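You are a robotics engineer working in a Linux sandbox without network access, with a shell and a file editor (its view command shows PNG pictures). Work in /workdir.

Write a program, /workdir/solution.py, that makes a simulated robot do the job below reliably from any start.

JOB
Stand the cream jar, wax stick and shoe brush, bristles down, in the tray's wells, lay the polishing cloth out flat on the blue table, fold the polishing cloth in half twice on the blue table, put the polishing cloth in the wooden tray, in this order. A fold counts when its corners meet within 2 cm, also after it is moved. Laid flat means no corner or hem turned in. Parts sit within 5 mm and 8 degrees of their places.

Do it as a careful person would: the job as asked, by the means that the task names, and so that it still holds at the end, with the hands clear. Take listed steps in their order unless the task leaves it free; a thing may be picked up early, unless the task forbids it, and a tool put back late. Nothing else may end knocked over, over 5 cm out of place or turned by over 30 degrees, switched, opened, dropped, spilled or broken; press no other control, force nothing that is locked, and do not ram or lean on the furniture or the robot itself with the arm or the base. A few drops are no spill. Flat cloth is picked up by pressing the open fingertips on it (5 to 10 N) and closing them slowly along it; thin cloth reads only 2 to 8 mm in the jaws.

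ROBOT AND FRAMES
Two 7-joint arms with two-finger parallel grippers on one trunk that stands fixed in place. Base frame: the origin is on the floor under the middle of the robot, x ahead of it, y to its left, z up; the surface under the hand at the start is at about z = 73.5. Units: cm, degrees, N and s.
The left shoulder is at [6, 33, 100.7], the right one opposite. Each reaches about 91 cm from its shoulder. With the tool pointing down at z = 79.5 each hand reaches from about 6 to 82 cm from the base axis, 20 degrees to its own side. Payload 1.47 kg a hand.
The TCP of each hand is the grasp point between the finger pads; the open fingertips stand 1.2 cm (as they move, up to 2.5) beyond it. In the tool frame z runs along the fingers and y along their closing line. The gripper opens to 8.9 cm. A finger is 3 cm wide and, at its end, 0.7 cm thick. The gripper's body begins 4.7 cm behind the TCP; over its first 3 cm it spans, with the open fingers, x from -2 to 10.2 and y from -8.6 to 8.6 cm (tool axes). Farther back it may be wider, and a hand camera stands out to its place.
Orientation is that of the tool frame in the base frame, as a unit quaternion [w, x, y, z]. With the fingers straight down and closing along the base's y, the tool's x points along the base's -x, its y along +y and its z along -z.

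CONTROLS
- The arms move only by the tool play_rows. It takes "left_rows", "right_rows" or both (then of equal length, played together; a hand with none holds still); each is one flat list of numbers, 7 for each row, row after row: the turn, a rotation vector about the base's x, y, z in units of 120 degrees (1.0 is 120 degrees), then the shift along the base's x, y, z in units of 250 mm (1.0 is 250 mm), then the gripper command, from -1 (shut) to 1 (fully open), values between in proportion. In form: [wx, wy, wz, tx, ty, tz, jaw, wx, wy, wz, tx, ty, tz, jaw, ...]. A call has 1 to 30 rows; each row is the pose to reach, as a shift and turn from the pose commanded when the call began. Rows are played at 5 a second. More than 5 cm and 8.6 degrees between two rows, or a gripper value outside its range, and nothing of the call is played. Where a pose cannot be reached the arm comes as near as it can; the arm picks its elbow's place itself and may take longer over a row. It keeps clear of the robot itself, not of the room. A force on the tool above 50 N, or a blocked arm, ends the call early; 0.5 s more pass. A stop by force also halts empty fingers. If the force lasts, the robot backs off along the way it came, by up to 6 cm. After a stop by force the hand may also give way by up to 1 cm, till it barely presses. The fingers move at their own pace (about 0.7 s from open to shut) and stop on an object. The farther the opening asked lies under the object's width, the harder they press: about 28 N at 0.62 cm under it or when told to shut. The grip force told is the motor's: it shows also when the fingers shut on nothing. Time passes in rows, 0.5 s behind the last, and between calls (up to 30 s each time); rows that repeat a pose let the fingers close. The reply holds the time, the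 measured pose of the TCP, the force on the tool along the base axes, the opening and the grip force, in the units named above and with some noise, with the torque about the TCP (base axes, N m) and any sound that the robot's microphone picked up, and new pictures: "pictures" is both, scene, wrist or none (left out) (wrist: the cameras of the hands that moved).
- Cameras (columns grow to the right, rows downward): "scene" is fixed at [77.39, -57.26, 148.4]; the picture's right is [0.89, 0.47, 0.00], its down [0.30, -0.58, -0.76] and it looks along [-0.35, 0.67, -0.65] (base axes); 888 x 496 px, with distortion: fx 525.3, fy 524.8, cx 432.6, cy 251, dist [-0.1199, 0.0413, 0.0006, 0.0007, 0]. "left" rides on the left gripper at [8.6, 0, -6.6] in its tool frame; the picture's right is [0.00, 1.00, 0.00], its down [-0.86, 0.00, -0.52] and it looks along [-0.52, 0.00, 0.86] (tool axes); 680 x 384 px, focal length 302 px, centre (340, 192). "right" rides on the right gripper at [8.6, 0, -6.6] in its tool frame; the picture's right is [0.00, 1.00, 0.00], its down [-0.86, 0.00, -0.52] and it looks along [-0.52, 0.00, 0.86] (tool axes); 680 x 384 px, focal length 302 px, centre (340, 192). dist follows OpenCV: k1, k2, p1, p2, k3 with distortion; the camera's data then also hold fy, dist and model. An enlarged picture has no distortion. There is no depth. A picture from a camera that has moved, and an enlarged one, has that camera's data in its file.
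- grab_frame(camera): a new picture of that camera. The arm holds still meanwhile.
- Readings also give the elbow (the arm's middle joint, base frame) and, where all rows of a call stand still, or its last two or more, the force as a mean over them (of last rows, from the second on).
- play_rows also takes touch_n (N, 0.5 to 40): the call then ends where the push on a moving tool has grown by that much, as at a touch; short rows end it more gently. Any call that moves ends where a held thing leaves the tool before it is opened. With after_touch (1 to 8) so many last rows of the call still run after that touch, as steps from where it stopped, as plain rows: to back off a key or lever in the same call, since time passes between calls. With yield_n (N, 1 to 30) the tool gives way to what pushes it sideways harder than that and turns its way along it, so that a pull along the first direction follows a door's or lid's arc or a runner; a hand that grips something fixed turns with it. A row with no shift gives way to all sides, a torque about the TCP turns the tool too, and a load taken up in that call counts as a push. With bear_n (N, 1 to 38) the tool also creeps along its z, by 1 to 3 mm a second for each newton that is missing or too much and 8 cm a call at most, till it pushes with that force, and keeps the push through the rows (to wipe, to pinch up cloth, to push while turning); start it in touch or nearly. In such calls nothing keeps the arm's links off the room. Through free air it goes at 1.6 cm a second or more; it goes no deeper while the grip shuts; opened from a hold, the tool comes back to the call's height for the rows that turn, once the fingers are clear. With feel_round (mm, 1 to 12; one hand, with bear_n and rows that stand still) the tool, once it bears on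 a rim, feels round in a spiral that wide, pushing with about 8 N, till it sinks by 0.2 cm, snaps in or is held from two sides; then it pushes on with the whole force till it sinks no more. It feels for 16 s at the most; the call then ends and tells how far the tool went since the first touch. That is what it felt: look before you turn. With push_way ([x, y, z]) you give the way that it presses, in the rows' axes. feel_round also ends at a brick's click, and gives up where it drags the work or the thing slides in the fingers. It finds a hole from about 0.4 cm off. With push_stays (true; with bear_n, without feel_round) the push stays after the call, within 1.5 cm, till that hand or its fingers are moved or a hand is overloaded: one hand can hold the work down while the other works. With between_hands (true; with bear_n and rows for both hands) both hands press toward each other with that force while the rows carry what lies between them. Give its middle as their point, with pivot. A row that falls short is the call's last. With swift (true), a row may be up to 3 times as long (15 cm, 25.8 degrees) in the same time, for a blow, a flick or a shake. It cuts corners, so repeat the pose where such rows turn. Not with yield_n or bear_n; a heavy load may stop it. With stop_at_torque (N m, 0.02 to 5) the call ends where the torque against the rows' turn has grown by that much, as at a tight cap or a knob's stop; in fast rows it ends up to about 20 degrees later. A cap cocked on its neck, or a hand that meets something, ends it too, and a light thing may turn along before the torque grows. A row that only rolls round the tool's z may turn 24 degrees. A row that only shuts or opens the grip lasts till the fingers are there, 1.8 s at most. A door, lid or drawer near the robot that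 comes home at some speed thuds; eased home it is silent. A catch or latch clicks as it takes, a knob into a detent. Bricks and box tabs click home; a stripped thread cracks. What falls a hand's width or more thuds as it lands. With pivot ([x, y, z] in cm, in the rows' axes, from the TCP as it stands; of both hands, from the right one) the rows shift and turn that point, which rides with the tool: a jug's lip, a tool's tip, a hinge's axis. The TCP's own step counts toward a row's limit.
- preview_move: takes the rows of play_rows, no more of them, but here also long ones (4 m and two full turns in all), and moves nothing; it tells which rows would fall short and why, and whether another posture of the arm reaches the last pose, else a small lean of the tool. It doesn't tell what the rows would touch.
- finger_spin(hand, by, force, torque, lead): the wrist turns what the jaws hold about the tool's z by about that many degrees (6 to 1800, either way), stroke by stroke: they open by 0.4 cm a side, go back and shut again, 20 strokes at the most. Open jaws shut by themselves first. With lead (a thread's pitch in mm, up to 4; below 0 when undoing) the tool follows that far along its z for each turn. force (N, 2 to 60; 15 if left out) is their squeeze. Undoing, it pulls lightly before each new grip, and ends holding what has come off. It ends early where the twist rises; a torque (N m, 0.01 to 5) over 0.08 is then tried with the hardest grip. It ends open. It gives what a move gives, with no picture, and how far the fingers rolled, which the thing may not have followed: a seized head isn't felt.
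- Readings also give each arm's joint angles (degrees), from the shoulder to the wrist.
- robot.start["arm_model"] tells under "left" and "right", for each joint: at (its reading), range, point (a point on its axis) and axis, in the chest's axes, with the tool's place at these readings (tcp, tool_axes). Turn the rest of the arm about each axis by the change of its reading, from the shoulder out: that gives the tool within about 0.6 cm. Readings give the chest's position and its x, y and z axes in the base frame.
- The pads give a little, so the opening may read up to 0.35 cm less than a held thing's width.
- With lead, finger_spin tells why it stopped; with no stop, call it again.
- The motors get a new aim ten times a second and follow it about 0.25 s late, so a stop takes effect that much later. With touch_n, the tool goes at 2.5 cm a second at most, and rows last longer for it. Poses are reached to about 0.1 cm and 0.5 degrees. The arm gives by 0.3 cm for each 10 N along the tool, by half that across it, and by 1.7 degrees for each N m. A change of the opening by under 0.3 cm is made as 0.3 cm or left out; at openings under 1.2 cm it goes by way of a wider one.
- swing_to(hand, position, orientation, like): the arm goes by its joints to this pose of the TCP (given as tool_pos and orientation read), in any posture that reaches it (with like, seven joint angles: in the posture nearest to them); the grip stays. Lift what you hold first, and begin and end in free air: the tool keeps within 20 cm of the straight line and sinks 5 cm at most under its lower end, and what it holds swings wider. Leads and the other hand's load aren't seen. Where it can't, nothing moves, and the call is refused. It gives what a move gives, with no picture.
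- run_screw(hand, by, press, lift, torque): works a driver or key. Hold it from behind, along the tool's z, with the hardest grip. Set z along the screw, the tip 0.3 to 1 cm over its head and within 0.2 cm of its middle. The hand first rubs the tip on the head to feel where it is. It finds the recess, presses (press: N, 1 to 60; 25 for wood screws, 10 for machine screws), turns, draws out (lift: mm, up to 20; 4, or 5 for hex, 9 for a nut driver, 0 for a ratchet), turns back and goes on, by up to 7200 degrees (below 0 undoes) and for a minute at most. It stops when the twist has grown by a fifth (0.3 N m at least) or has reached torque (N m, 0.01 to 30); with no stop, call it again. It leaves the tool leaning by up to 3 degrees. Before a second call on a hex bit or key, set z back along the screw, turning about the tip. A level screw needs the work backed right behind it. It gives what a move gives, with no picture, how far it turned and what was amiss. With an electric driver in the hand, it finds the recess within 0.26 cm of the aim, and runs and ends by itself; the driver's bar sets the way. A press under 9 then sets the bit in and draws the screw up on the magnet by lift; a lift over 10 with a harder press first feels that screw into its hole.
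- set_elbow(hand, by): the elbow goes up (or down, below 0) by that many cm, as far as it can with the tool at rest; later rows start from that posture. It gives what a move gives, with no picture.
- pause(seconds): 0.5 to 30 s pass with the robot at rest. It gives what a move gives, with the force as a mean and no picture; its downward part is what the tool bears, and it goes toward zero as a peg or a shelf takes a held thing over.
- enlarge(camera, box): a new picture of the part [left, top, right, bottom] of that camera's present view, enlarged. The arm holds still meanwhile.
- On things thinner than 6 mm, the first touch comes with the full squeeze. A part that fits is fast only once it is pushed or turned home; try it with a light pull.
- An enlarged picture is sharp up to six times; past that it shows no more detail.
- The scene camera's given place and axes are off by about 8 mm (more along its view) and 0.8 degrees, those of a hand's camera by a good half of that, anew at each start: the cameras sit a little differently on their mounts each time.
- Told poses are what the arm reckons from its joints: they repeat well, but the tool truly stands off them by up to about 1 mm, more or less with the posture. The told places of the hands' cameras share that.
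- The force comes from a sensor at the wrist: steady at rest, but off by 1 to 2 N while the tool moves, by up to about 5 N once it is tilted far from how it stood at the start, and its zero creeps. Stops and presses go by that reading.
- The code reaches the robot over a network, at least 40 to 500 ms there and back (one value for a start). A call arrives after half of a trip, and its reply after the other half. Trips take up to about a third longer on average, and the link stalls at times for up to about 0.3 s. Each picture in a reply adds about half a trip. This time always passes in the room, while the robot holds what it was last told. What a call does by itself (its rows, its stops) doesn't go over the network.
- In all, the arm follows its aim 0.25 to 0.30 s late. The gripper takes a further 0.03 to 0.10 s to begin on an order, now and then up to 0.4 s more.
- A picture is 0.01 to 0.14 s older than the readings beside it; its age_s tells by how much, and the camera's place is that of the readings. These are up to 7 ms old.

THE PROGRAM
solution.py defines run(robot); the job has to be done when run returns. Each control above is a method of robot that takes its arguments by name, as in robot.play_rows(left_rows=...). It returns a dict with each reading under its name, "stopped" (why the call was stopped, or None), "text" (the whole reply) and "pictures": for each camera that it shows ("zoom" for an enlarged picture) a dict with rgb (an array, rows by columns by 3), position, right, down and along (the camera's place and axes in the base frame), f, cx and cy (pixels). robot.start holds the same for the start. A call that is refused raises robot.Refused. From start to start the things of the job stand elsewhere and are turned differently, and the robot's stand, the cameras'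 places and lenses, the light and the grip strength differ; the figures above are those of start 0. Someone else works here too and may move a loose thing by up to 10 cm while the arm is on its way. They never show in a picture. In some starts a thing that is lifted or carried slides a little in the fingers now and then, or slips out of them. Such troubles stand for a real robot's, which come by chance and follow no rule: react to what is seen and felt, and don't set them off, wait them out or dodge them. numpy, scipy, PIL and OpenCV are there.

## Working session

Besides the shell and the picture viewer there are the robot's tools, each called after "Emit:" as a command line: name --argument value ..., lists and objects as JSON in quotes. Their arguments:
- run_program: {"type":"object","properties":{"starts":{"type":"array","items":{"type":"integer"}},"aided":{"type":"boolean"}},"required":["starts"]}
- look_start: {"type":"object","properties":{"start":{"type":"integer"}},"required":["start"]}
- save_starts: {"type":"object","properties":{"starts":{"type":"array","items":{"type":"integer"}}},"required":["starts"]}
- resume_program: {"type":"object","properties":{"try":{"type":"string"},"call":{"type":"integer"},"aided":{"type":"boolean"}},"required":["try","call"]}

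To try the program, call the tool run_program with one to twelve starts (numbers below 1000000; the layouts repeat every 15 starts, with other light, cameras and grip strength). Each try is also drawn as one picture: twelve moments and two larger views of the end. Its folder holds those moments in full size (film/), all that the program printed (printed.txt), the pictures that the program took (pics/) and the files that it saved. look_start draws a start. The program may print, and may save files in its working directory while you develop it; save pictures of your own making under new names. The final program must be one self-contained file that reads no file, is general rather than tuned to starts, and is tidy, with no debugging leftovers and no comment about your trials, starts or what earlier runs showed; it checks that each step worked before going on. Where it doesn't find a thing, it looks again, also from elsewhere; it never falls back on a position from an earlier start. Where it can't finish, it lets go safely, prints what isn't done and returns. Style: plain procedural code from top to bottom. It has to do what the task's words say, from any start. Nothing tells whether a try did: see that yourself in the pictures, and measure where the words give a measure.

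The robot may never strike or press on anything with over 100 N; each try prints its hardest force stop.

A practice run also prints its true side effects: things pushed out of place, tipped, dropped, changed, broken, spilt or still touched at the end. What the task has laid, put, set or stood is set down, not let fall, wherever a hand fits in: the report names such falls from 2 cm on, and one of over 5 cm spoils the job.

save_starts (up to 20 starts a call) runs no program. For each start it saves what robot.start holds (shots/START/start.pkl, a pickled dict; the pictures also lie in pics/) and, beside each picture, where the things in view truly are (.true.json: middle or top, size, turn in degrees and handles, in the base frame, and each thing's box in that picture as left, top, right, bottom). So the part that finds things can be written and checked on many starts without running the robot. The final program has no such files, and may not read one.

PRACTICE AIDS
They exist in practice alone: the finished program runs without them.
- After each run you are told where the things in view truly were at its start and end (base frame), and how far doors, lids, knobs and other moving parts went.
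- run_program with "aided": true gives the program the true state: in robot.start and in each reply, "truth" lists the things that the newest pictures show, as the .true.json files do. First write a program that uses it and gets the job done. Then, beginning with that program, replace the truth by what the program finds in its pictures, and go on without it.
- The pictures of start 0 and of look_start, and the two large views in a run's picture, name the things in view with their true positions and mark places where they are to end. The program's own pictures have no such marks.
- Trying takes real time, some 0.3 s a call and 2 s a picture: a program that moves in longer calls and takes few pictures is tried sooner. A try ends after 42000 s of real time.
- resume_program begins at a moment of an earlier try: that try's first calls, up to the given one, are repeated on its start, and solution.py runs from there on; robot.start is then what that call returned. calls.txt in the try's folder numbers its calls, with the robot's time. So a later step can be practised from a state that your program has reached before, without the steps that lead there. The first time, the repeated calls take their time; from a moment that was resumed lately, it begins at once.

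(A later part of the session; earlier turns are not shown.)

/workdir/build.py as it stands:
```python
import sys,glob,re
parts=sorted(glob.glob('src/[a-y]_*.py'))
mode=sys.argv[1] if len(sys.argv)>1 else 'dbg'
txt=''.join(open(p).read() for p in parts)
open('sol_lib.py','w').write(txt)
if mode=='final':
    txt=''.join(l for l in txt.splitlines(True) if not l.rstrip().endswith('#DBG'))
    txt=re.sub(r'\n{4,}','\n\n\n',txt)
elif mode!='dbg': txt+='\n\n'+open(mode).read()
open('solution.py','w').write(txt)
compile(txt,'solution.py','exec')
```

View /workdir/tmp/a.png

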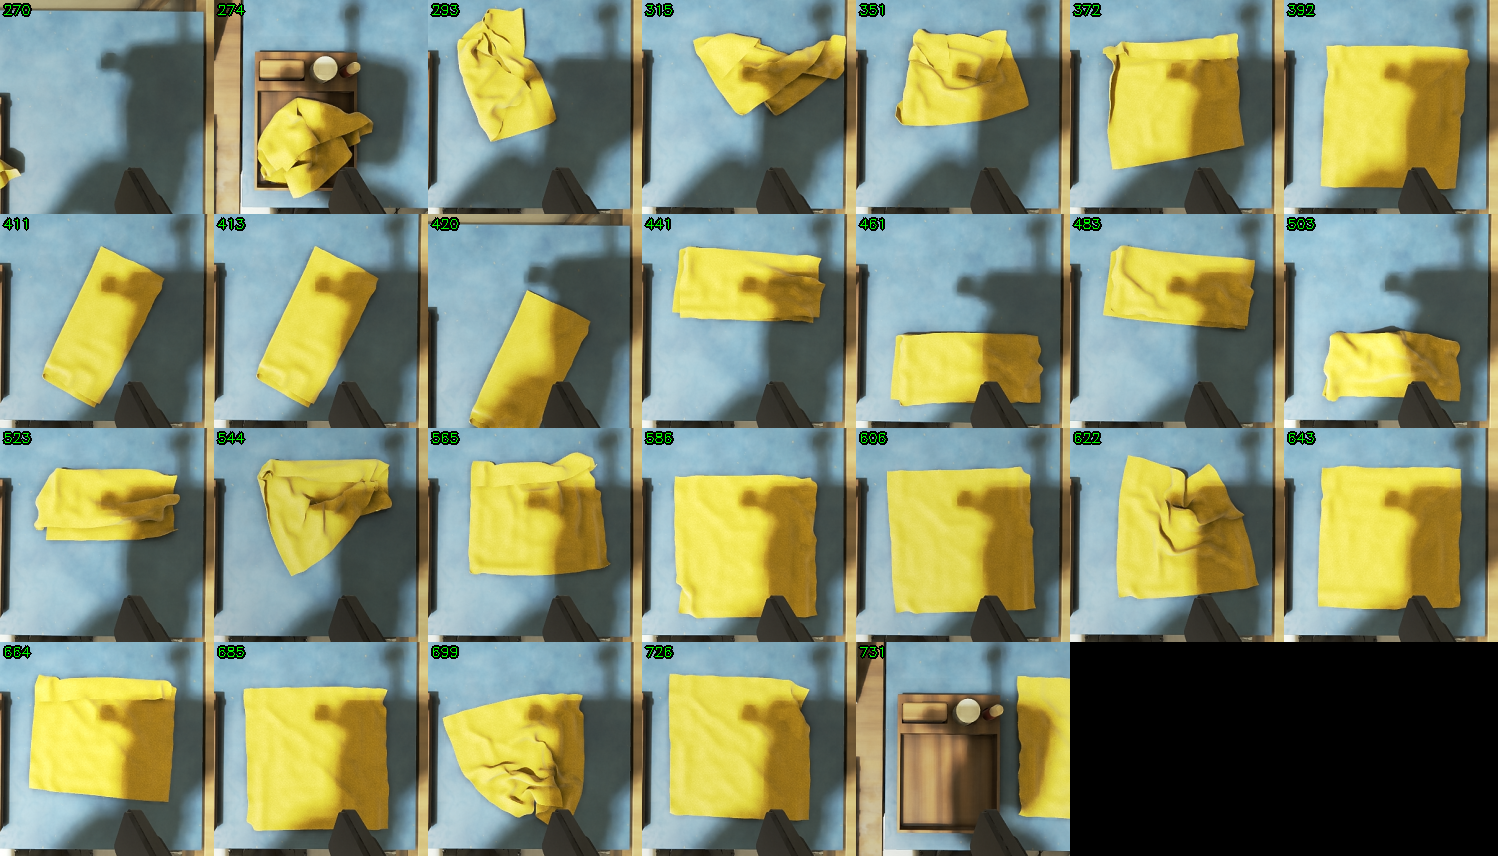

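```bash
cd /workdir && python3 build.py final && cp solution.py old/solution104.py && rm -rf old/src104 && cp -r src old/src104 && md5sum solution.py && grep -n "DBG\|note(\|pickle\|open(\|time\." solution.py; python3 -m pyflakes solution.py 2>&1 | head
```

```text
daf5777ca3163e62dca7bd1252f97272  solution.py
1436:def room_to_open(hand):
python3.13: No module named pyflakes
```

Emit:
run_program --starts '[152,153,154,155,156,157,158,159,160,161,162,163]'

```text
start 152: the program ran to its end; ended at 461 s after 244 calls; force stops 0; side effects: none; picture: runs/104_start152/film.png
truly, at the start (base frame, cm): shoe brush middle [65.9, 1.7, 75.2], turned 147.0 degrees; cream jar middle [70.6, 29.3, 75.5], turned 35.0 degrees; wax stick middle [69.6, 22.3, 76.4], turned -26.0 degrees; polishing cloth middle [81.1, -12.8, 75.2], its own corners [[78.6, -1.9, 73.6], [81.9, -11.7, 73.6], [87.3, -21.4, 68.1], [73.6, -14.4, 73.6]], 19% lying open; blue table top [59.0, 0.5, 73.5], turned 0.0 degrees; wooden tray top [48.5, 20.0, 74.1], turned -90.0 degrees; top plate middle [37.2, 59.5, 75.8], turned -90.0 degrees; guide plate middle [29.0, 59.5, 75.3], turned -90.0 degrees; rib rest middle [29.0, 59.5, 74.1], turned -90.0 degrees; die base middle [46.5, 59.5, 78.6], turned -90.0 degrees; medium punch middle [33.2, 44.0, 76.5], turned -90.0 degrees; medium punch middle [37.6, 44.0, 76.5], turned -90.0 degrees; large punch middle [42.0, 44.0, 76.5], turned -90.0 degrees; small punch middle [35.4, 40.0, 76.5], turned -90.0 degrees; medium punch middle [46.4, 44.0, 76.5], turned -90.0 degrees; small punch middle [39.8, 40.0, 76.5], turned -90.0 degrees
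truly, at the end (base frame, cm): shoe brush middle [61.8, 24.7, 75.8], turned 90.0 degrees; cream jar middle [61.7, 16.9, 76.1], turned -55.0 degrees; wax stick middle [61.7, 12.1, 77.0], turned -115.0 degrees; polishing cloth middle [49.0, 20.4, 74.5], its own corners [[42.2, 27.5, 74.9], [42.0, 27.5, 74.5], [41.9, 27.3, 74.4], [42.2, 26.8, 74.2]], 26% lying open; blue table top [59.0, 0.5, 73.5], turned 0.0 degrees; wooden tray top [48.5, 20.0, 74.1], turned -90.0 degrees; small punch middle [35.4, 40.0, 76.5], turned -90.0 degrees; small punch middle [39.8, 40.0, 76.5], turned -90.0 degrees; medium punch middle [37.6, 44.0, 76.5], turned -90.0 degrees; medium punch middle [33.2, 44.0, 76.5], turned -90.0 degrees; small punch middle [44.2, 40.0, 76.5], turned -90.0 degrees; large punch middle [42.0, 44.0, 76.5], turned -90.0 degrees; medium punch middle [46.4, 44.0, 76.5], turned -90.0 degrees; medium punch middle [48.6, 40.0, 76.5], turned -90.0 degrees; punch rack middle [42.0, 42.0, 74.6], turned -90.0 degrees; small punch middle [50.8, 44.0, 76.5], turned -90.0 degrees
truly, parts that move: ninth strap end turns from 0 (shut) to 125 (open) degrees: 125 at the start, 125 to 125 on the way, 125 at the end; eighth strap end turns from 0 (shut) to 125 (open) degrees: 125 at the start, 125 to 125 on the way, 125 at the end; fifth strap end turns from 0 (shut) to 125 (open) degrees: 125 at the start, 125 to 125 on the way, 125 at the end; seventh strap end turns from 0 (shut) to 125 (open) degrees: 125 at the start, 125 to 125 on the way, 125 at the end; sixth strap end turns from 0 (shut) to 125 (open) degrees: 125 at the start, 125 to 125 on the way, 125 at the end; second strap end turns from 0 (shut) to 125 (open) degrees: 125 at the start, 125 to 125 on the way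, 125 at the end; third strap end turns from 0 (shut) to 125 (open) degrees: 125 at the start, 125 to 125 on the way, 125 at the end; fourth strap end turns from 0 (shut) to 125 (open) degrees: 125 at the start, 125 to 125 on the way, 125 at the end

start 153: the program ran to its end; ended at 712 s after 354 calls; force stops 0; side effects: none; picture: runs/104_start153/film.png
truly, at the start (base frame, cm): shoe brush middle [75.7, -3.3, 75.2], turned -40.0 degrees; cream jar middle [71.9, -20.2, 75.5], turned 167.0 degrees; wax stick middle [52.4, -11.0, 76.4], turned 103.0 degrees; polishing cloth middle [67.2, -18.1, 75.4], its own corners [[65.7, -7.0, 73.6], [68.6, -16.3, 73.6], [76.6, -29.5, 74.0], [58.5, -17.2, 73.7]], 29% lying open; blue table top [59.0, -9.5, 73.5], turned 0.0 degrees; wooden tray top [48.5, 10.0, 74.1], turned -90.0 degrees; wooden tray middle [52.0, 10.0, 74.8], turned -90.0 degrees; ninth strap end middle [58.6, -48.8, 82.3], turned to 125.0 degrees (shut 0.0, open 125.0); first strap end middle [62.2, -48.3, 82.2], turned to 125.0 degrees (shut 0.0, open 125.0); small punch middle [44.2, 30.0, 76.5], turned -90.0 degrees; second strap end middle [64.5, -48.3, 82.2], turned to 125.0 degrees (shut 0.0, open 125.0); medium punch middle [48.6, 30.0, 76.5], turned -90.0 degrees; small punch middle [39.8, 30.0, 76.5], turned -90.0 degrees; small punch middle [35.4, 30.0, 76.5], turned -90.0 degrees; eighth strap end middle [58.6, -55.2, 82.3], turned to 125.0 degrees (shut 0.0, open 125.0); third strap end middle [67.0, -48.7, 82.2], turned to 125.0 degrees (shut 0.0, open 125.0)
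truly, at the end (base frame, cm): shoe brush middle [61.7, 14.7, 75.8], turned -90.0 degrees; cream jar middle [61.8, 7.0, 76.1], turned -104.0 degrees; wax stick middle [61.7, 2.0, 77.0], turned 14.0 degrees; polishing cloth middle [48.8, 9.9, 74.6], its own corners [[42.2, 17.1, 75.1], [42.4, 17.2, 74.2], [42.2, 17.3, 74.4], [42.0, 17.1, 74.5]], 26% lying open; blue table top [59.0, -9.5, 73.5], turned 0.0 degrees; wooden tray top [48.5, 10.0, 74.1], turned -90.0 degrees; medium punch middle [37.6, 34.0, 76.5], turned -90.0 degrees; medium punch middle [33.2, 34.0, 76.5], turned -90.0 degrees; large punch middle [42.0, 34.0, 76.5], turned -90.0 degrees; small punch middle [35.4, 30.0, 76.5], turned -90.0 degrees; small punch middle [39.8, 30.0, 76.5], turned -90.0 degrees; medium punch middle [46.4, 34.0, 76.5], turned -90.0 degrees; top plate middle [37.2, 49.5, 75.8], turned -90.0 degrees; small punch middle [44.2, 30.0, 76.5], turned -90.0 degrees; guide plate middle [29.0, 49.5, 75.3], turned -90.0 degrees; ninth strap end middle [58.6, -48.8, 82.3], turned to 125.0 degrees (shut 0.0, open 125.0)
truly, parts that move: ninth strap end turns from 0 (shut) to 125 (open) degrees: 125 at the start, 125 to 125 on the way, 125 at the end; first strap end turns from 0 (shut) to 125 (open) degrees: 125 at the start, 125 to 125 on the way, 125 at the end; second strap end turns from 0 (shut) to 125 (open) degrees: 125 at the start, 125 to 125 on the way, 125 at the end; eighth strap end turns from 0 (shut) to 125 (open) degrees: 125 at the start, 125 to 125 on the way, 125 at the end; third strap end turns from 0 (shut) to 125 (open) degrees: 125 at the start, 125 to 125 on the way, 125 at the end; fourth strap end turns from 0 (shut) to 125 (open) degrees: 125 at the start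, 125 to 125 on the way, 125 at the end; fifth strap end turns from 0 (shut) to 125 (open) degrees: 125 at the start, 125 to 125 on the way, 125 at the end; sixth strap end turns from 0 (shut) to 125 (open) degrees: 125 at the start, 125 to 125 on the way, 125 at the end

start 154: the program ran to its end; ended at 509 s after 266 calls; force stops 0; side effects: none; picture: runs/104_start154/film.png
truly, at the start (base frame, cm): shoe brush middle [74.9, 19.0, 75.2], turned 50.0 degrees; cream jar middle [66.7, 6.1, 75.5], turned 164.0 degrees; wax stick middle [69.4, 30.2, 76.4], turned -64.0 degrees; polishing cloth middle [76.6, -6.1, 75.2], its own corners [[73.5, 3.8, 73.6], [76.9, -4.7, 73.6], [86.9, -15.0, 73.4], [70.6, -2.5, 73.8]], 20% lying open; blue table top [59.0, 5.5, 73.5], turned 0.0 degrees; wooden tray top [48.5, 25.0, 74.1], turned -90.0 degrees; wooden tray middle [52.0, 25.0, 74.8], turned -90.0 degrees; small punch middle [44.2, 45.0, 76.5], turned -90.0 degrees; small punch middle [39.8, 45.0, 76.5], turned -90.0 degrees; medium punch middle [48.6, 45.0, 76.5], turned -90.0 degrees; small punch middle [35.4, 45.0, 76.5], turned -90.0 degrees; medium punch middle [46.4, 49.0, 76.5], turned -90.0 degrees; small punch middle [50.8, 49.0, 76.5], turned -90.0 degrees; large punch middle [42.0, 49.0, 76.5], turned -90.0 degrees; medium punch middle [37.6, 49.0, 76.5], turned -90.0 degrees; punch rack middle [42.0, 47.0, 74.6], turned -90.0 degrees
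truly, at the end (base frame, cm): shoe brush middle [61.9, 29.7, 75.8], turned 90.0 degrees; cream jar middle [61.7, 21.9, 76.1], turned 75.0 degrees; wax stick middle [61.8, 17.1, 77.0], turned -154.0 degrees; polishing cloth middle [49.0, 25.4, 74.6], its own corners [[42.0, 32.1, 74.8], [41.8, 32.3, 74.6], [42.0, 32.0, 74.4], [42.1, 32.0, 74.2]], 26% lying open; blue table top [59.0, 5.5, 73.5], turned 0.0 degrees; wooden tray top [48.5, 25.0, 74.1], turned -90.0 degrees; small punch middle [35.4, 45.0, 76.5], turned -90.0 degrees; small punch middle [39.8, 45.0, 76.5], turned -90.0 degrees; medium punch middle [37.6, 49.0, 76.5], turned -90.0 degrees; small punch middle [44.2, 45.0, 76.5], turned -90.0 degrees; medium punch middle [33.2, 49.0, 76.5], turned -90.0 degrees; large punch middle [42.0, 49.0, 76.5], turned -90.0 degrees; medium punch middle [46.4, 49.0, 76.5], turned -90.0 degrees; medium punch middle [48.6, 45.0, 76.5], turned -90.0 degrees; punch rack middle [42.0, 47.0, 74.6], turned -90.0 degrees; small punch middle [50.8, 49.0, 76.5], turned -90.0 degrees
truly, parts that move: ninth strap end turns from 0 (shut) to 125 (open) degrees: 125 at the start, 125 to 125 on the way, 125 at the end; first strap end turns from 0 (shut) to 125 (open) degrees: 125 at the start, 125 to 125 on the way, 125 at the end; second strap end turns from 0 (shut) to 125 (open) degrees: 125 at the start, 125 to 125 on the way, 125 at the end; eighth strap end turns from 0 (shut) to 125 (open) degrees: 125 at the start, 125 to 125 on the way, 125 at the end; third strap end turns from 0 (shut) to 125 (open) degrees: 125 at the start, 125 to 125 on the way, 125 at the end; seventh strap end turns from 0 (shut) to 125 (open) degrees: 125 at the start, 125 to 125 on the way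, 125 at the end; sixth strap end turns from 0 (shut) to 125 (open) degrees: 125 at the start, 125 to 125 on the way, 125 at the end; fourth strap end turns from 0 (shut) to 125 (open) degrees: 125 at the start, 125 to 125 on the way, 125 at the end

start 155: the program ran to its end; ended at 2105 s after 876 calls; force stops 0; side effects: none; picture: runs/104_start155/film.png
truly, at the start (base frame, cm): shoe brush middle [73.2, 22.4, 75.2], turned 158.0 degrees; cream jar middle [67.4, 2.7, 75.5], turned -8.0 degrees; wax stick middle [73.4, 12.5, 76.4], turned -149.0 degrees; polishing cloth middle [78.1, -8.3, 75.5], its own corners [[72.6, 1.1, 73.6], [76.4, -8.7, 73.6], [87.0, -17.2, 69.8], [72.0, -7.4, 73.6]], 24% lying open; blue table top [59.0, 0.5, 73.5], turned 0.0 degrees; wooden tray top [48.5, 20.0, 74.1], turned -90.0 degrees; top plate middle [37.2, 59.5, 75.8], turned -90.0 degrees; guide plate middle [29.0, 59.5, 75.3], turned -90.0 degrees; medium punch middle [33.2, 44.0, 76.5], turned -90.0 degrees; medium punch middle [37.6, 44.0, 76.5], turned -90.0 degrees; die base middle [46.5, 59.5, 78.6], turned -90.0 degrees; large punch middle [42.0, 44.0, 76.5], turned -90.0 degrees; small punch middle [35.4, 40.0, 76.5], turned -90.0 degrees; medium punch middle [46.4, 44.0, 76.5], turned -90.0 degrees; small punch middle [39.8, 40.0, 76.5], turned -90.0 degrees; small punch middle [44.2, 40.0, 76.5], turned -90.0 degrees
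truly, at the end (base frame, cm): shoe brush middle [61.8, 24.6, 75.8], turned 90.0 degrees; cream jar middle [61.7, 16.9, 76.1], turned -97.0 degrees; wax stick middle [61.7, 12.2, 77.0], turned 122.0 degrees; polishing cloth middle [48.8, 20.3, 74.6], its own corners [[42.1, 27.1, 75.5], [41.9, 27.4, 74.2], [41.8, 27.4, 74.4], [42.0, 26.9, 75.3]], 26% lying open; blue table top [59.0, 0.5, 73.5], turned 0.0 degrees; wooden tray top [48.5, 20.0, 74.1], turned -90.0 degrees; small punch middle [35.4, 40.0, 76.5], turned -90.0 degrees; small punch middle [39.8, 40.0, 76.5], turned -90.0 degrees; medium punch middle [37.6, 44.0, 76.5], turned -90.0 degrees; medium punch middle [33.2, 44.0, 76.5], turned -90.0 degrees; small punch middle [44.2, 40.0, 76.5], turned -90.0 degrees; large punch middle [42.0, 44.0, 76.5], turned -90.0 degrees; medium punch middle [46.4, 44.0, 76.5], turned -90.0 degrees; medium punch middle [48.6, 40.0, 76.5], turned -90.0 degrees; small punch middle [50.8, 44.0, 76.5], turned -90.0 degrees; punch rack middle [42.0, 42.0, 74.6], turned -90.0 degrees
truly, parts that move: ninth strap end turns from 0 (shut) to 125 (open) degrees: 125 at the start, 125 to 125 on the way, 125 at the end; eighth strap end turns from 0 (shut) to 125 (open) degrees: 125 at the start, 125 to 125 on the way, 125 at the end; fifth strap end turns from 0 (shut) to 125 (open) degrees: 125 at the start, 125 to 125 on the way, 125 at the end; seventh strap end turns from 0 (shut) to 125 (open) degrees: 125 at the start, 125 to 125 on the way, 125 at the end; sixth strap end turns from 0 (shut) to 125 (open) degrees: 125 at the start, 125 to 125 on the way, 125 at the end; second strap end turns from 0 (shut) to 125 (open) degrees: 125 at the start, 125 to 125 on the way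, 125 at the end; third strap end turns from 0 (shut) to 125 (open) degrees: 125 at the start, 125 to 125 on the way, 125 at the end; fourth strap end turns from 0 (shut) to 125 (open) degrees: 125 at the start, 125 to 125 on the way, 125 at the end

start 156: the program ran to its end; ended at 781 s after 391 calls; force stops 0; side effects: none; picture: runs/104_start156/film.png
truly, at the start (base frame, cm): shoe brush middle [70.6, 18.2, 75.2], turned 96.0 degrees; cream jar middle [77.8, 26.6, 75.5], turned 10.0 degrees; wax stick middle [66.6, -8.1, 76.5], turned -152.0 degrees; polishing cloth middle [70.0, -10.6, 75.5], its own corners [[71.4, 2.1, 73.6], [71.2, -10.1, 73.6], [77.7, -22.3, 73.6], [61.8, -7.9, 73.6]], 32% lying open; blue table top [59.0, 0.5, 73.5], turned 0.0 degrees; wooden tray top [48.5, 20.0, 74.1], turned -90.0 degrees; top plate middle [37.2, 59.5, 75.8], turned -90.0 degrees; guide plate middle [29.0, 59.5, 75.3], turned -90.0 degrees; medium punch middle [33.2, 44.0, 76.5], turned -90.0 degrees; medium punch middle [37.6, 44.0, 76.5], turned -90.0 degrees; die base middle [46.5, 59.5, 78.6], turned -90.0 degrees; large punch middle [42.0, 44.0, 76.5], turned -90.0 degrees; ninth strap end middle [58.6, -38.8, 82.3], turned to 125.0 degrees (shut 0.0, open 125.0); small punch middle [35.4, 40.0, 76.5], turned -90.0 degrees; medium punch middle [46.4, 44.0, 76.5], turned -90.0 degrees; small punch middle [39.8, 40.0, 76.5], turned -90.0 degrees
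truly, at the end (base frame, cm): shoe brush middle [61.8, 24.6, 75.8], turned 90.0 degrees; cream jar middle [61.9, 16.9, 76.1], turned -19.0 degrees; wax stick middle [61.9, 12.2, 77.0], turned 148.0 degrees; polishing cloth middle [49.0, 20.3, 74.5], its own corners [[42.2, 27.4, 74.4], [42.3, 27.5, 75.3], [42.6, 27.5, 75.3], [42.3, 27.5, 74.2]], 26% lying open; blue table top [59.0, 0.5, 73.5], turned 0.0 degrees; wooden tray top [48.6, 20.0, 74.1], turned -90.0 degrees; small punch middle [35.4, 40.0, 76.5], turned -90.0 degrees; small punch middle [39.8, 40.0, 76.5], turned -90.0 degrees; medium punch middle [37.6, 44.0, 76.5], turned -90.0 degrees; medium punch middle [33.2, 44.0, 76.5], turned -90.0 degrees; small punch middle [44.2, 40.0, 76.5], turned -90.0 degrees; large punch middle [42.0, 44.0, 76.5], turned -90.0 degrees; medium punch middle [46.4, 44.0, 76.5], turned -90.0 degrees; medium punch middle [48.6, 40.0, 76.5], turned -90.0 degrees; punch rack middle [42.0, 42.0, 74.6], turned -90.0 degrees; small punch middle [50.8, 44.0, 76.5], turned -90.0 degrees
truly, parts that move: ninth strap end turns from 0 (shut) to 125 (open) degrees: 125 at the start, 125 to 125 on the way, 125 at the end; first strap end turns from 0 (shut) to 125 (open) degrees: 125 at the start, 125 to 125 on the way, 125 at the end; second strap end turns from 0 (shut) to 125 (open) degrees: 125 at the start, 125 to 125 on the way, 125 at the end; eighth strap end turns from 0 (shut) to 125 (open) degrees: 125 at the start, 125 to 125 on the way, 125 at the end; third strap end turns from 0 (shut) to 125 (open) degrees: 125 at the start, 125 to 125 on the way, 125 at the end; fourth strap end turns from 0 (shut) to 125 (open) degrees: 125 at the start, 125 to 125 on the way,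 125 at the end; fifth strap end turns from 0 (shut) to 125 (open) degrees: 125 at the start, 125 to 125 on the way, 125 at the end; seventh strap end turns from 0 (shut) to 125 (open) degrees: 125 at the start, 125 to 125 on the way, 125 at the end

start 157: the program ran to its end; ended at 600 s after 312 calls; force stops 0; side effects: none; picture: runs/104_start157/film.png
truly, at the start (base frame, cm): shoe brush middle [73.6, 15.7, 75.2], turned 111.0 degrees; cream jar middle [70.8, 6.2, 75.5], turned 71.0 degrees; wax stick middle [68.9, 25.0, 76.4], turned 7.0 degrees; polishing cloth middle [68.4, -8.8, 75.2], its own corners [[69.4, 3.1, 74.0], [70.0, -6.5, 73.6], [77.3, -18.2, 74.8], [60.7, -5.8, 73.6]], 27% lying open; blue table top [59.0, 0.5, 73.5], turned 0.0 degrees; wooden tray top [48.5, 20.0, 74.1], turned -90.0 degrees; top plate middle [37.2, 59.5, 75.8], turned -90.0 degrees; guide plate middle [29.0, 59.5, 75.3], turned -90.0 degrees; rib rest middle [29.0, 59.5, 74.1], turned -90.0 degrees; die base middle [46.5, 59.5, 78.6], turned -90.0 degrees; medium punch middle [33.2, 44.0, 76.5], turned -90.0 degrees; medium punch middle [37.6, 44.0, 76.5], turned -90.0 degrees; large punch middle [42.0, 44.0, 76.5], turned -90.0 degrees; small punch middle [35.4, 40.0, 76.5], turned -90.0 degrees; medium punch middle [46.4, 44.0, 76.5], turned -90.0 degrees; small punch middle [39.8, 40.0, 76.5], turned -90.0 degrees
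truly, at the end (base frame, cm): shoe brush middle [61.8, 24.5, 75.8], turned 89.0 degrees; cream jar middle [61.8, 16.9, 76.1], turned -18.0 degrees; wax stick middle [61.8, 12.1, 77.0], turned -83.0 degrees; polishing cloth middle [49.1, 20.0, 74.6], its own corners [[42.5, 27.1, 74.8], [42.3, 27.2, 74.6], [41.9, 26.7, 74.4], [42.1, 26.4, 74.2]], 25% lying open; blue table top [59.0, 0.5, 73.5], turned 0.0 degrees; wooden tray top [48.5, 20.0, 74.1], turned -90.0 degrees; small punch middle [35.4, 40.0, 76.5], turned -90.0 degrees; small punch middle [39.8, 40.0, 76.5], turned -90.0 degrees; medium punch middle [37.6, 44.0, 76.5], turned -90.0 degrees; medium punch middle [33.2, 44.0, 76.5], turned -90.0 degrees; small punch middle [44.2, 40.0, 76.5], turned -90.0 degrees; large punch middle [42.0, 44.0, 76.5], turned -90.0 degrees; medium punch middle [46.4, 44.0, 76.5], turned -90.0 degrees; medium punch middle [48.6, 40.0, 76.5], turned -90.0 degrees; small punch middle [50.8, 44.0, 76.5], turned -90.0 degrees; punch rack middle [42.0, 42.0, 74.6], turned -90.0 degrees
truly, parts that move: ninth strap end turns from 0 (shut) to 125 (open) degrees: 125 at the start, 125 to 125 on the way, 125 at the end; first strap end turns from 0 (shut) to 125 (open) degrees: 125 at the start, 125 to 125 on the way, 125 at the end; second strap end turns from 0 (shut) to 125 (open) degrees: 125 at the start, 125 to 125 on the way, 125 at the end; eighth strap end turns from 0 (shut) to 125 (open) degrees: 125 at the start, 125 to 125 on the way, 125 at the end; third strap end turns from 0 (shut) to 125 (open) degrees: 125 at the start, 125 to 125 on the way, 125 at the end; fourth strap end turns from 0 (shut) to 125 (open) degrees: 125 at the start, 125 to 125 on the way,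 125 at the end; fifth strap end turns from 0 (shut) to 125 (open) degrees: 125 at the start, 125 to 125 on the way, 125 at the end; seventh strap end turns from 0 (shut) to 125 (open) degrees: 125 at the start, 125 to 125 on the way, 125 at the end

start 158: the program ran to its end; ended at 632 s after 318 calls; force stops 0; side effects: none; picture: runs/104_start158/film.png
truly, at the start (base frame, cm): shoe brush middle [74.1, 33.0, 75.2], turned 0.0 degrees; cream jar middle [76.7, 25.4, 75.5], turned 70.0 degrees; wax stick middle [67.9, -3.2, 76.4], turned -76.0 degrees; polishing cloth middle [75.5, -14.8, 75.8], its own corners [[79.1, -4.2, 73.8], [73.7, -15.1, 73.6], [82.7, -23.8, 74.2], [74.1, -9.1, 75.7]], 17% lying open; blue table top [59.0, 0.5, 73.5], turned 0.0 degrees; wooden tray top [48.5, 20.0, 74.1], turned -90.0 degrees; top plate middle [37.2, 59.5, 75.8], turned -90.0 degrees; guide plate middle [29.0, 59.5, 75.3], turned -90.0 degrees; rib rest middle [29.0, 59.5, 74.1], turned -90.0 degrees; die base middle [46.5, 59.5, 78.6], turned -90.0 degrees; medium punch middle [33.2, 44.0, 76.5], turned -90.0 degrees; medium punch middle [37.6, 44.0, 76.5], turned -90.0 degrees; large punch middle [42.0, 44.0, 76.5], turned -90.0 degrees; small punch middle [35.4, 40.0, 76.5], turned -90.0 degrees; medium punch middle [46.4, 44.0, 76.5], turned -90.0 degrees; small punch middle [39.8, 40.0, 76.5], turned -90.0 degrees
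truly, at the end (base frame, cm): shoe brush middle [61.8, 24.8, 75.8], turned 90.0 degrees; cream jar middle [61.8, 16.9, 76.1], turned 55.0 degrees; wax stick middle [61.9, 12.2, 77.0], turned -166.0 degrees; polishing cloth middle [48.9, 20.3, 74.5], its own corners [[42.0, 27.2, 74.9], [41.9, 27.3, 74.8], [41.8, 27.3, 74.6], [42.1, 27.0, 74.4]], 25% lying open; blue table top [59.0, 0.5, 73.5], turned 0.0 degrees; wooden tray top [48.5, 20.0, 74.1], turned -90.0 degrees; small punch middle [35.4, 40.0, 76.5], turned -90.0 degrees; small punch middle [39.8, 40.0, 76.5], turned -90.0 degrees; medium punch middle [37.6, 44.0, 76.5], turned -90.0 degrees; medium punch middle [33.2, 44.0, 76.5], turned -90.0 degrees; small punch middle [44.2, 40.0, 76.5], turned -90.0 degrees; large punch middle [42.0, 44.0, 76.5], turned -90.0 degrees; medium punch middle [46.4, 44.0, 76.5], turned -90.0 degrees; medium punch middle [48.6, 40.0, 76.5], turned -90.0 degrees; punch rack middle [42.0, 42.0, 74.6], turned -90.0 degrees; small punch middle [50.8, 44.0, 76.5], turned -90.0 degrees
truly, parts that move: ninth strap end turns from 0 (shut) to 125 (open) degrees: 125 at the start, 125 to 125 on the way, 125 at the end; first strap end turns from 0 (shut) to 125 (open) degrees: 125 at the start, 125 to 125 on the way, 125 at the end; second strap end turns from 0 (shut) to 125 (open) degrees: 125 at the start, 125 to 125 on the way, 125 at the end; eighth strap end turns from 0 (shut) to 125 (open) degrees: 125 at the start, 125 to 125 on the way, 125 at the end; fourth strap end turns from 0 (shut) to 125 (open) degrees: 125 at the start, 125 to 125 on the way, 125 at the end; fifth strap end turns from 0 (shut) to 125 (open) degrees: 125 at the start, 125 to 125 on the way,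 125 at the end; seventh strap end turns from 0 (shut) to 125 (open) degrees: 125 at the start, 125 to 125 on the way, 125 at the end; sixth strap end turns from 0 (shut) to 125 (open) degrees: 125 at the start, 125 to 125 on the way, 125 at the end

start 159: the program ran to its end; ended at 669 s after 287 calls; force stops 0; side effects: none; picture: runs/104_start159/film.png
truly, at the start (base frame, cm): shoe brush middle [78.4, 19.6, 75.2], turned 92.0 degrees; cream jar middle [70.7, 5.9, 75.5], turned 95.0 degrees; wax stick middle [68.9, -0.1, 76.4], turned 51.0 degrees; polishing cloth middle [68.3, -14.4, 75.5], its own corners [[66.0, -3.7, 73.6], [67.8, -12.7, 73.6], [77.4, -23.2, 73.6], [61.4, -13.5, 73.6]], 25% lying open; blue table top [59.0, 0.5, 73.5], turned 0.0 degrees; wooden tray top [48.5, 20.0, 74.1], turned -90.0 degrees; wooden tray middle [52.0, 20.0, 74.8], turned -90.0 degrees; small punch middle [39.8, 40.0, 76.5], turned -90.0 degrees; small punch middle [44.2, 40.0, 76.5], turned -90.0 degrees; small punch middle [35.4, 40.0, 76.5], turned -90.0 degrees; medium punch middle [48.6, 40.0, 76.5], turned -90.0 degrees; ninth strap end middle [58.6, -38.8, 82.3], turned to 125.0 degrees (shut 0.0, open 125.0); medium punch middle [37.6, 44.0, 76.5], turned -90.0 degrees; large punch middle [42.0, 44.0, 76.5], turned -90.0 degrees; medium punch middle [46.4, 44.0, 76.5], turned -90.0 degrees; small punch middle [50.8, 44.0, 76.5], turned -90.0 degrees
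truly, at the end (base frame, cm): shoe brush middle [61.7, 24.7, 75.8], turned 90.0 degrees; cream jar middle [61.7, 16.8, 76.1], turned -70.0 degrees; wax stick middle [61.9, 12.1, 77.0], turned -71.0 degrees; polishing cloth middle [48.9, 20.3, 74.5], its own corners [[42.2, 27.5, 74.7], [42.0, 27.3, 74.2], [41.8, 27.4, 74.4], [41.9, 27.3, 74.7]], 25% lying open; blue table top [59.0, 0.5, 73.5], turned 0.0 degrees; wooden tray top [48.5, 20.0, 74.1], turned -90.0 degrees; small punch middle [35.4, 40.0, 76.5], turned -90.0 degrees; small punch middle [39.8, 40.0, 76.5], turned -90.0 degrees; medium punch middle [37.6, 44.0, 76.5], turned -90.0 degrees; medium punch middle [33.2, 44.0, 76.5], turned -90.0 degrees; small punch middle [44.2, 40.0, 76.5], turned -90.0 degrees; large punch middle [42.0, 44.0, 76.5], turned -90.0 degrees; medium punch middle [46.4, 44.0, 76.5], turned -90.0 degrees; medium punch middle [48.6, 40.0, 76.5], turned -90.0 degrees; small punch middle [50.8, 44.0, 76.5], turned -90.0 degrees; punch rack middle [42.0, 42.0, 74.6], turned -90.0 degrees
truly, parts that move: ninth strap end turns from 0 (shut) to 125 (open) degrees: 125 at the start, 125 to 125 on the way, 125 at the end; eighth strap end turns from 0 (shut) to 125 (open) degrees: 125 at the start, 125 to 125 on the way, 125 at the end; third strap end turns from 0 (shut) to 125 (open) degrees: 125 at the start, 125 to 125 on the way, 125 at the end; fifth strap end turns from 0 (shut) to 125 (open) degrees: 125 at the start, 125 to 125 on the way, 125 at the end; seventh strap end turns from 0 (shut) to 125 (open) degrees: 125 at the start, 125 to 125 on the way, 125 at the end; sixth strap end turns from 0 (shut) to 125 (open) degrees: 125 at the start, 125 to 125 on the way,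 125 at the end; first strap end turns from 0 (shut) to 125 (open) degrees: 125 at the start, 125 to 125 on the way, 125 at the end; second strap end turns from 0 (shut) to 125 (open) degrees: 125 at the start, 125 to 125 on the way, 125 at the end

start 160: the program ran to its end; ended at 967 s after 463 calls; force stops 0; side effects: none; picture: runs/104_start160/film.png
truly, at the start (base frame, cm): shoe brush middle [73.2, 26.9, 75.2], turned -159.0 degrees; cream jar middle [64.9, 3.6, 75.5], turned -62.0 degrees; wax stick middle [73.0, 14.8, 76.4], turned 79.0 degrees; polishing cloth middle [80.4, -8.2, 75.6], its own corners [[78.8, 3.9, 73.6], [82.6, -6.0, 73.6], [86.8, -17.2, 67.9], [74.7, -6.6, 75.4]], 18% lying open; blue table top [59.0, 0.5, 73.5], turned 0.0 degrees; wooden tray top [48.5, 20.0, 74.1], turned -90.0 degrees; ninth strap end middle [58.6, -38.8, 82.3], turned to 125.0 degrees (shut 0.0, open 125.0); top plate middle [37.2, 59.5, 75.8], turned -90.0 degrees; first strap end middle [62.2, -38.3, 82.2], turned to 125.0 degrees (shut 0.0, open 125.0); guide plate middle [29.0, 59.5, 75.3], turned -90.0 degrees; medium punch middle [33.2, 44.0, 76.5], turned -90.0 degrees; medium punch middle [37.6, 44.0, 76.5], turned -90.0 degrees; die base middle [46.5, 59.5, 78.6], turned -90.0 degrees; eighth strap end middle [58.6, -45.2, 82.3], turned to 125.0 degrees (shut 0.0, open 125.0); large punch middle [42.0, 44.0, 76.5], turned -90.0 degrees; small punch middle [35.4, 40.0, 76.5], turned -90.0 degrees
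truly, at the end (base frame, cm): shoe brush middle [61.8, 24.6, 75.8], turned -90.0 degrees; cream jar middle [61.7, 16.7, 76.1], turned 88.0 degrees; wax stick middle [61.8, 12.0, 77.0], turned -11.0 degrees; polishing cloth middle [48.9, 20.3, 74.5], its own corners [[42.1, 27.1, 75.4], [42.0, 27.1, 74.2], [41.5, 27.0, 74.4], [41.7, 27.3, 75.0]], 26% lying open; blue table top [59.0, 0.5, 73.5], turned 0.0 degrees; wooden tray top [48.5, 19.9, 74.1], turned -90.0 degrees; small punch middle [35.4, 40.0, 76.5], turned -90.0 degrees; small punch middle [39.8, 40.0, 76.5], turned -90.0 degrees; medium punch middle [37.6, 44.0, 76.5], turned -90.0 degrees; medium punch middle [33.2, 44.0, 76.5], turned -90.0 degrees; small punch middle [44.2, 40.0, 76.5], turned -90.0 degrees; large punch middle [42.0, 44.0, 76.5], turned -90.0 degrees; medium punch middle [46.4, 44.0, 76.5], turned -90.0 degrees; medium punch middle [48.6, 40.0, 76.5], turned -90.0 degrees; punch rack middle [42.0, 42.0, 74.6], turned -90.0 degrees; small punch middle [50.8, 44.0, 76.5], turned -90.0 degrees
truly, parts that move: ninth strap end turns from 0 (shut) to 125 (open) degrees: 125 at the start, 125 to 125 on the way, 125 at the end; first strap end turns from 0 (shut) to 125 (open) degrees: 125 at the start, 125 to 125 on the way, 125 at the end; eighth strap end turns from 0 (shut) to 125 (open) degrees: 125 at the start, 125 to 125 on the way, 125 at the end; fifth strap end turns from 0 (shut) to 125 (open) degrees: 125 at the start, 125 to 125 on the way, 125 at the end; seventh strap end turns from 0 (shut) to 125 (open) degrees: 125 at the start, 125 to 125 on the way, 125 at the end; sixth strap end turns from 0 (shut) to 125 (open) degrees: 125 at the start, 125 to 125 on the way,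 125 at the end; second strap end turns from 0 (shut) to 125 (open) degrees: 125 at the start, 125 to 125 on the way, 125 at the end; third strap end turns from 0 (shut) to 125 (open) degrees: 125 at the start, 125 to 125 on the way, 125 at the end

start 161: the program ran to its end; ended at 1040 s after 485 calls; force stops 0; side effects: none; picture: runs/104_start161/film.png
truly, at the start (base frame, cm): shoe brush middle [69.7, 4.5, 75.2], turned 22.0 degrees; cream jar middle [57.3, 3.3, 75.5], turned -127.0 degrees; wax stick middle [68.9, 26.7, 76.4], turned -94.0 degrees; polishing cloth middle [71.6, -14.1, 75.2], its own corners [[70.9, -4.1, 73.6], [72.5, -13.3, 73.6], [79.3, -21.3, 73.7], [63.4, -12.8, 73.9]], 20% lying open; blue table top [59.0, 0.5, 73.5], turned 0.0 degrees; wooden tray top [48.5, 20.0, 74.1], turned -90.0 degrees; medium punch middle [48.6, 40.0, 76.5], turned -90.0 degrees; small punch middle [50.8, 44.0, 76.5], turned -90.0 degrees; small punch middle [44.2, 40.0, 76.5], turned -90.0 degrees; medium punch middle [46.4, 44.0, 76.5], turned -90.0 degrees; small punch middle [39.8, 40.0, 76.5], turned -90.0 degrees; wooden tray middle [52.0, 20.0, 74.8], turned -90.0 degrees; large punch middle [42.0, 44.0, 76.5], turned -90.0 degrees; punch rack middle [42.0, 42.0, 74.6], turned -90.0 degrees; small punch middle [35.4, 40.0, 76.5], turned -90.0 degrees; medium punch middle [37.6, 44.0, 76.5], turned -90.0 degrees
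truly, at the end (base frame, cm): shoe brush middle [61.8, 24.8, 75.8], turned 90.0 degrees; cream jar middle [61.7, 16.8, 76.1], turned 143.0 degrees; wax stick middle [61.8, 12.1, 77.0], turned 176.0 degrees; polishing cloth middle [48.9, 20.2, 74.5], its own corners [[41.6, 27.1, 74.4], [42.0, 27.1, 74.2], [42.0, 27.1, 74.6], [41.7, 26.9, 74.5]], 26% lying open; blue table top [59.0, 0.5, 73.5], turned 0.0 degrees; wooden tray top [48.5, 20.0, 74.1], turned -90.0 degrees; small punch middle [35.4, 40.0, 76.5], turned -90.0 degrees; small punch middle [39.8, 40.0, 76.5], turned -90.0 degrees; medium punch middle [37.6, 44.0, 76.5], turned -90.0 degrees; medium punch middle [33.2, 44.0, 76.5], turned -90.0 degrees; small punch middle [44.2, 40.0, 76.5], turned -90.0 degrees; large punch middle [42.0, 44.0, 76.5], turned -90.0 degrees; medium punch middle [46.4, 44.0, 76.5], turned -90.0 degrees; medium punch middle [48.6, 40.0, 76.5], turned -90.0 degrees; small punch middle [50.8, 44.0, 76.5], turned -90.0 degrees; punch rack middle [42.0, 42.0, 74.6], turned -90.0 degrees
truly, parts that move: ninth strap end turns from 0 (shut) to 125 (open) degrees: 125 at the start, 125 to 125 on the way, 125 at the end; eighth strap end turns from 0 (shut) to 125 (open) degrees: 125 at the start, 125 to 125 on the way, 125 at the end; fifth strap end turns from 0 (shut) to 125 (open) degrees: 125 at the start, 125 to 125 on the way, 125 at the end; seventh strap end turns from 0 (shut) to 125 (open) degrees: 125 at the start, 125 to 125 on the way, 125 at the end; sixth strap end turns from 0 (shut) to 125 (open) degrees: 125 at the start, 125 to 125 on the way, 125 at the end; first strap end turns from 0 (shut) to 125 (open) degrees: 125 at the start, 125 to 125 on the way,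 125 at the end; second strap end turns from 0 (shut) to 125 (open) degrees: 125 at the start, 125 to 125 on the way, 125 at the end; third strap end turns from 0 (shut) to 125 (open) degrees: 125 at the start, 125 to 125 on the way, 125 at the end

start 162: the program ran to its end; ended at 1496 s after 743 calls; force stops 0; side effects: none; picture: runs/104_start162/film.png
truly, at the start (base frame, cm): shoe brush middle [76.9, -9.8, 75.2], turned -32.0 degrees; cream jar middle [72.2, 18.8, 75.5], turned -43.0 degrees; wax stick middle [74.6, 28.5, 76.4], turned -138.0 degrees; polishing cloth middle [67.2, -11.2, 75.8], its own corners [[68.8, 0.6, 74.0], [66.4, -11.3, 73.6], [74.5, -16.0, 73.6], [65.5, -5.5, 77.9]], 18% lying open; blue table top [59.0, 0.5, 73.5], turned 0.0 degrees; wooden tray top [48.5, 20.0, 74.1], turned -90.0 degrees; eighth strap end middle [58.6, -45.2, 82.3], turned to 125.0 degrees (shut 0.0, open 125.0); top plate middle [37.2, 59.5, 75.8], turned -90.0 degrees; guide plate middle [29.0, 59.5, 75.3], turned -90.0 degrees; seventh strap end middle [62.9, -45.6, 82.2], turned to 125.0 degrees (shut 0.0, open 125.0); sixth strap end middle [65.4, -45.2, 82.2], turned to 125.0 degrees (shut 0.0, open 125.0); medium punch middle [33.2, 44.0, 76.5], turned -90.0 degrees; medium punch middle [37.6, 44.0, 76.5], turned -90.0 degrees; die base middle [46.5, 59.5, 78.6], turned -90.0 degrees; ninth strap end middle [58.6, -38.8, 82.3], turned to 125.0 degrees (shut 0.0, open 125.0); large punch middle [42.0, 44.0, 76.5], turned -90.0 degrees
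truly, at the end (base frame, cm): shoe brush middle [61.9, 24.7, 75.8], turned 91.0 degrees; cream jar middle [61.7, 16.8, 76.1], turned -134.0 degrees; wax stick middle [61.7, 12.1, 77.0], turned -138.0 degrees; polishing cloth middle [49.1, 20.4, 74.5], its own corners [[42.0, 27.3, 74.5], [42.1, 27.5, 74.2], [42.4, 27.4, 74.8], [42.1, 27.3, 74.7]], 26% lying open; blue table top [59.0, 0.5, 73.5], turned 0.0 degrees; wooden tray top [48.5, 20.0, 74.1], turned -90.0 degrees; small punch middle [35.4, 40.0, 76.5], turned -90.0 degrees; small punch middle [39.8, 40.0, 76.5], turned -90.0 degrees; medium punch middle [37.6, 44.0, 76.5], turned -90.0 degrees; medium punch middle [33.2, 44.0, 76.5], turned -90.0 degrees; small punch middle [44.2, 40.0, 76.5], turned -90.0 degrees; large punch middle [42.0, 44.0, 76.5], turned -90.0 degrees; medium punch middle [46.4, 44.0, 76.5], turned -90.0 degrees; medium punch middle [48.6, 40.0, 76.5], turned -90.0 degrees; small punch middle [50.8, 44.0, 76.5], turned -90.0 degrees; punch rack middle [42.0, 42.0, 74.6], turned -90.0 degrees
truly, parts that move: eighth strap end turns from 0 (shut) to 125 (open) degrees: 125 at the start, 125 to 125 on the way, 125 at the end; seventh strap end turns from 0 (shut) to 125 (open) degrees: 125 at the start, 125 to 125 on the way, 125 at the end; sixth strap end turns from 0 (shut) to 125 (open) degrees: 125 at the start, 125 to 125 on the way, 125 at the end; ninth strap end turns from 0 (shut) to 125 (open) degrees: 125 at the start, 125 to 125 on the way, 125 at the end; first strap end turns from 0 (shut) to 125 (open) degrees: 125 at the start, 125 to 125 on the way, 125 at the end; second strap end turns from 0 (shut) to 125 (open) degrees: 125 at the start, 125 to 125 on the way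, 125 at the end; third strap end turns from 0 (shut) to 125 (open) degrees: 125 at the start, 125 to 125 on the way, 125 at the end; fourth strap end turns from 0 (shut) to 125 (open) degrees: 125 at the start, 125 to 125 on the way, 125 at the end

start 163: the program ran to its end; ended at 905 s after 450 calls; force stops 0; side effects: none; picture: runs/104_start163/film.png
truly, at the start (base frame, cm): shoe brush middle [72.0, 30.5, 75.2], turned 135.0 degrees; cream jar middle [77.2, 21.7, 75.5], turned 130.0 degrees; wax stick middle [68.0, 3.1, 76.4], turned -13.0 degrees; polishing cloth middle [71.0, -16.1, 75.5], its own corners [[68.2, -5.7, 73.6], [71.0, -16.7, 73.6], [81.0, -24.3, 75.4], [65.9, -11.2, 76.1]], 19% lying open; blue table top [59.0, 0.5, 73.5], turned 0.0 degrees; wooden tray top [48.5, 20.0, 74.1], turned -90.0 degrees; ninth strap end middle [58.6, -38.8, 82.3], turned to 125.0 degrees (shut 0.0, open 125.0); first strap end middle [62.2, -38.3, 82.2], turned to 125.0 degrees (shut 0.0, open 125.0); small punch middle [39.8, 40.0, 76.5], turned -90.0 degrees; small punch middle [35.4, 40.0, 76.5], turned -90.0 degrees; small punch middle [44.2, 40.0, 76.5], turned -90.0 degrees; second strap end middle [64.5, -38.3, 82.2], turned to 125.0 degrees (shut 0.0, open 125.0); medium punch middle [48.6, 40.0, 76.5], turned -90.0 degrees; third strap end middle [67.0, -38.7, 82.2], turned to 125.0 degrees (shut 0.0, open 125.0); medium punch middle [37.6, 44.0, 76.5], turned -90.0 degrees; large punch middle [42.0, 44.0, 76.5], turned -90.0 degrees
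truly, at the end (base frame, cm): shoe brush middle [61.7, 24.6, 75.8], turned 90.0 degrees; cream jar middle [61.7, 16.9, 76.1], turned 115.0 degrees; wax stick middle [61.8, 12.2, 77.0], turned -104.0 degrees; polishing cloth middle [49.1, 20.2, 74.5], its own corners [[42.3, 27.1, 75.0], [42.1, 27.0, 74.8], [42.2, 27.5, 74.4], [42.3, 27.3, 74.2]], 25% lying open; blue table top [59.0, 0.5, 73.5], turned 0.0 degrees; wooden tray top [48.5, 20.0, 74.1], turned -90.0 degrees; small punch middle [35.4, 40.0, 76.5], turned -90.0 degrees; small punch middle [39.8, 40.0, 76.5], turned -90.0 degrees; medium punch middle [37.6, 44.0, 76.5], turned -90.0 degrees; medium punch middle [33.2, 44.0, 76.5], turned -90.0 degrees; small punch middle [44.2, 40.0, 76.5], turned -90.0 degrees; large punch middle [42.0, 44.0, 76.5], turned -90.0 degrees; medium punch middle [46.4, 44.0, 76.5], turned -90.0 degrees; medium punch middle [48.6, 40.0, 76.5], turned -90.0 degrees; small punch middle [50.8, 44.0, 76.5], turned -90.0 degrees; punch rack middle [42.0, 42.0, 74.6], turned -90.0 degrees
truly, parts that move: ninth strap end turns from 0 (shut) to 125 (open) degrees: 125 at the start, 125 to 125 on the way, 125 at the end; first strap end turns from 0 (shut) to 125 (open) degrees: 125 at the start, 125 to 125 on the way, 125 at the end; second strap end turns from 0 (shut) to 125 (open) degrees: 125 at the start, 125 to 125 on the way, 125 at the end; third strap end turns from 0 (shut) to 125 (open) degrees: 125 at the start, 125 to 125 on the way, 125 at the end; eighth strap end turns from 0 (shut) to 125 (open) degrees: 125 at the start, 125 to 125 on the way, 125 at the end; fourth strap end turns from 0 (shut) to 125 (open) degrees: 125 at the start, 125 to 125 on the way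, 125 at the end; fifth strap end turns from 0 (shut) to 125 (open) degrees: 125 at the start, 125 to 125 on the way, 125 at the end; seventh strap end turns from 0 (shut) to 125 (open) degrees: 125 at the start, 125 to 125 on the way, 125 at the end
```

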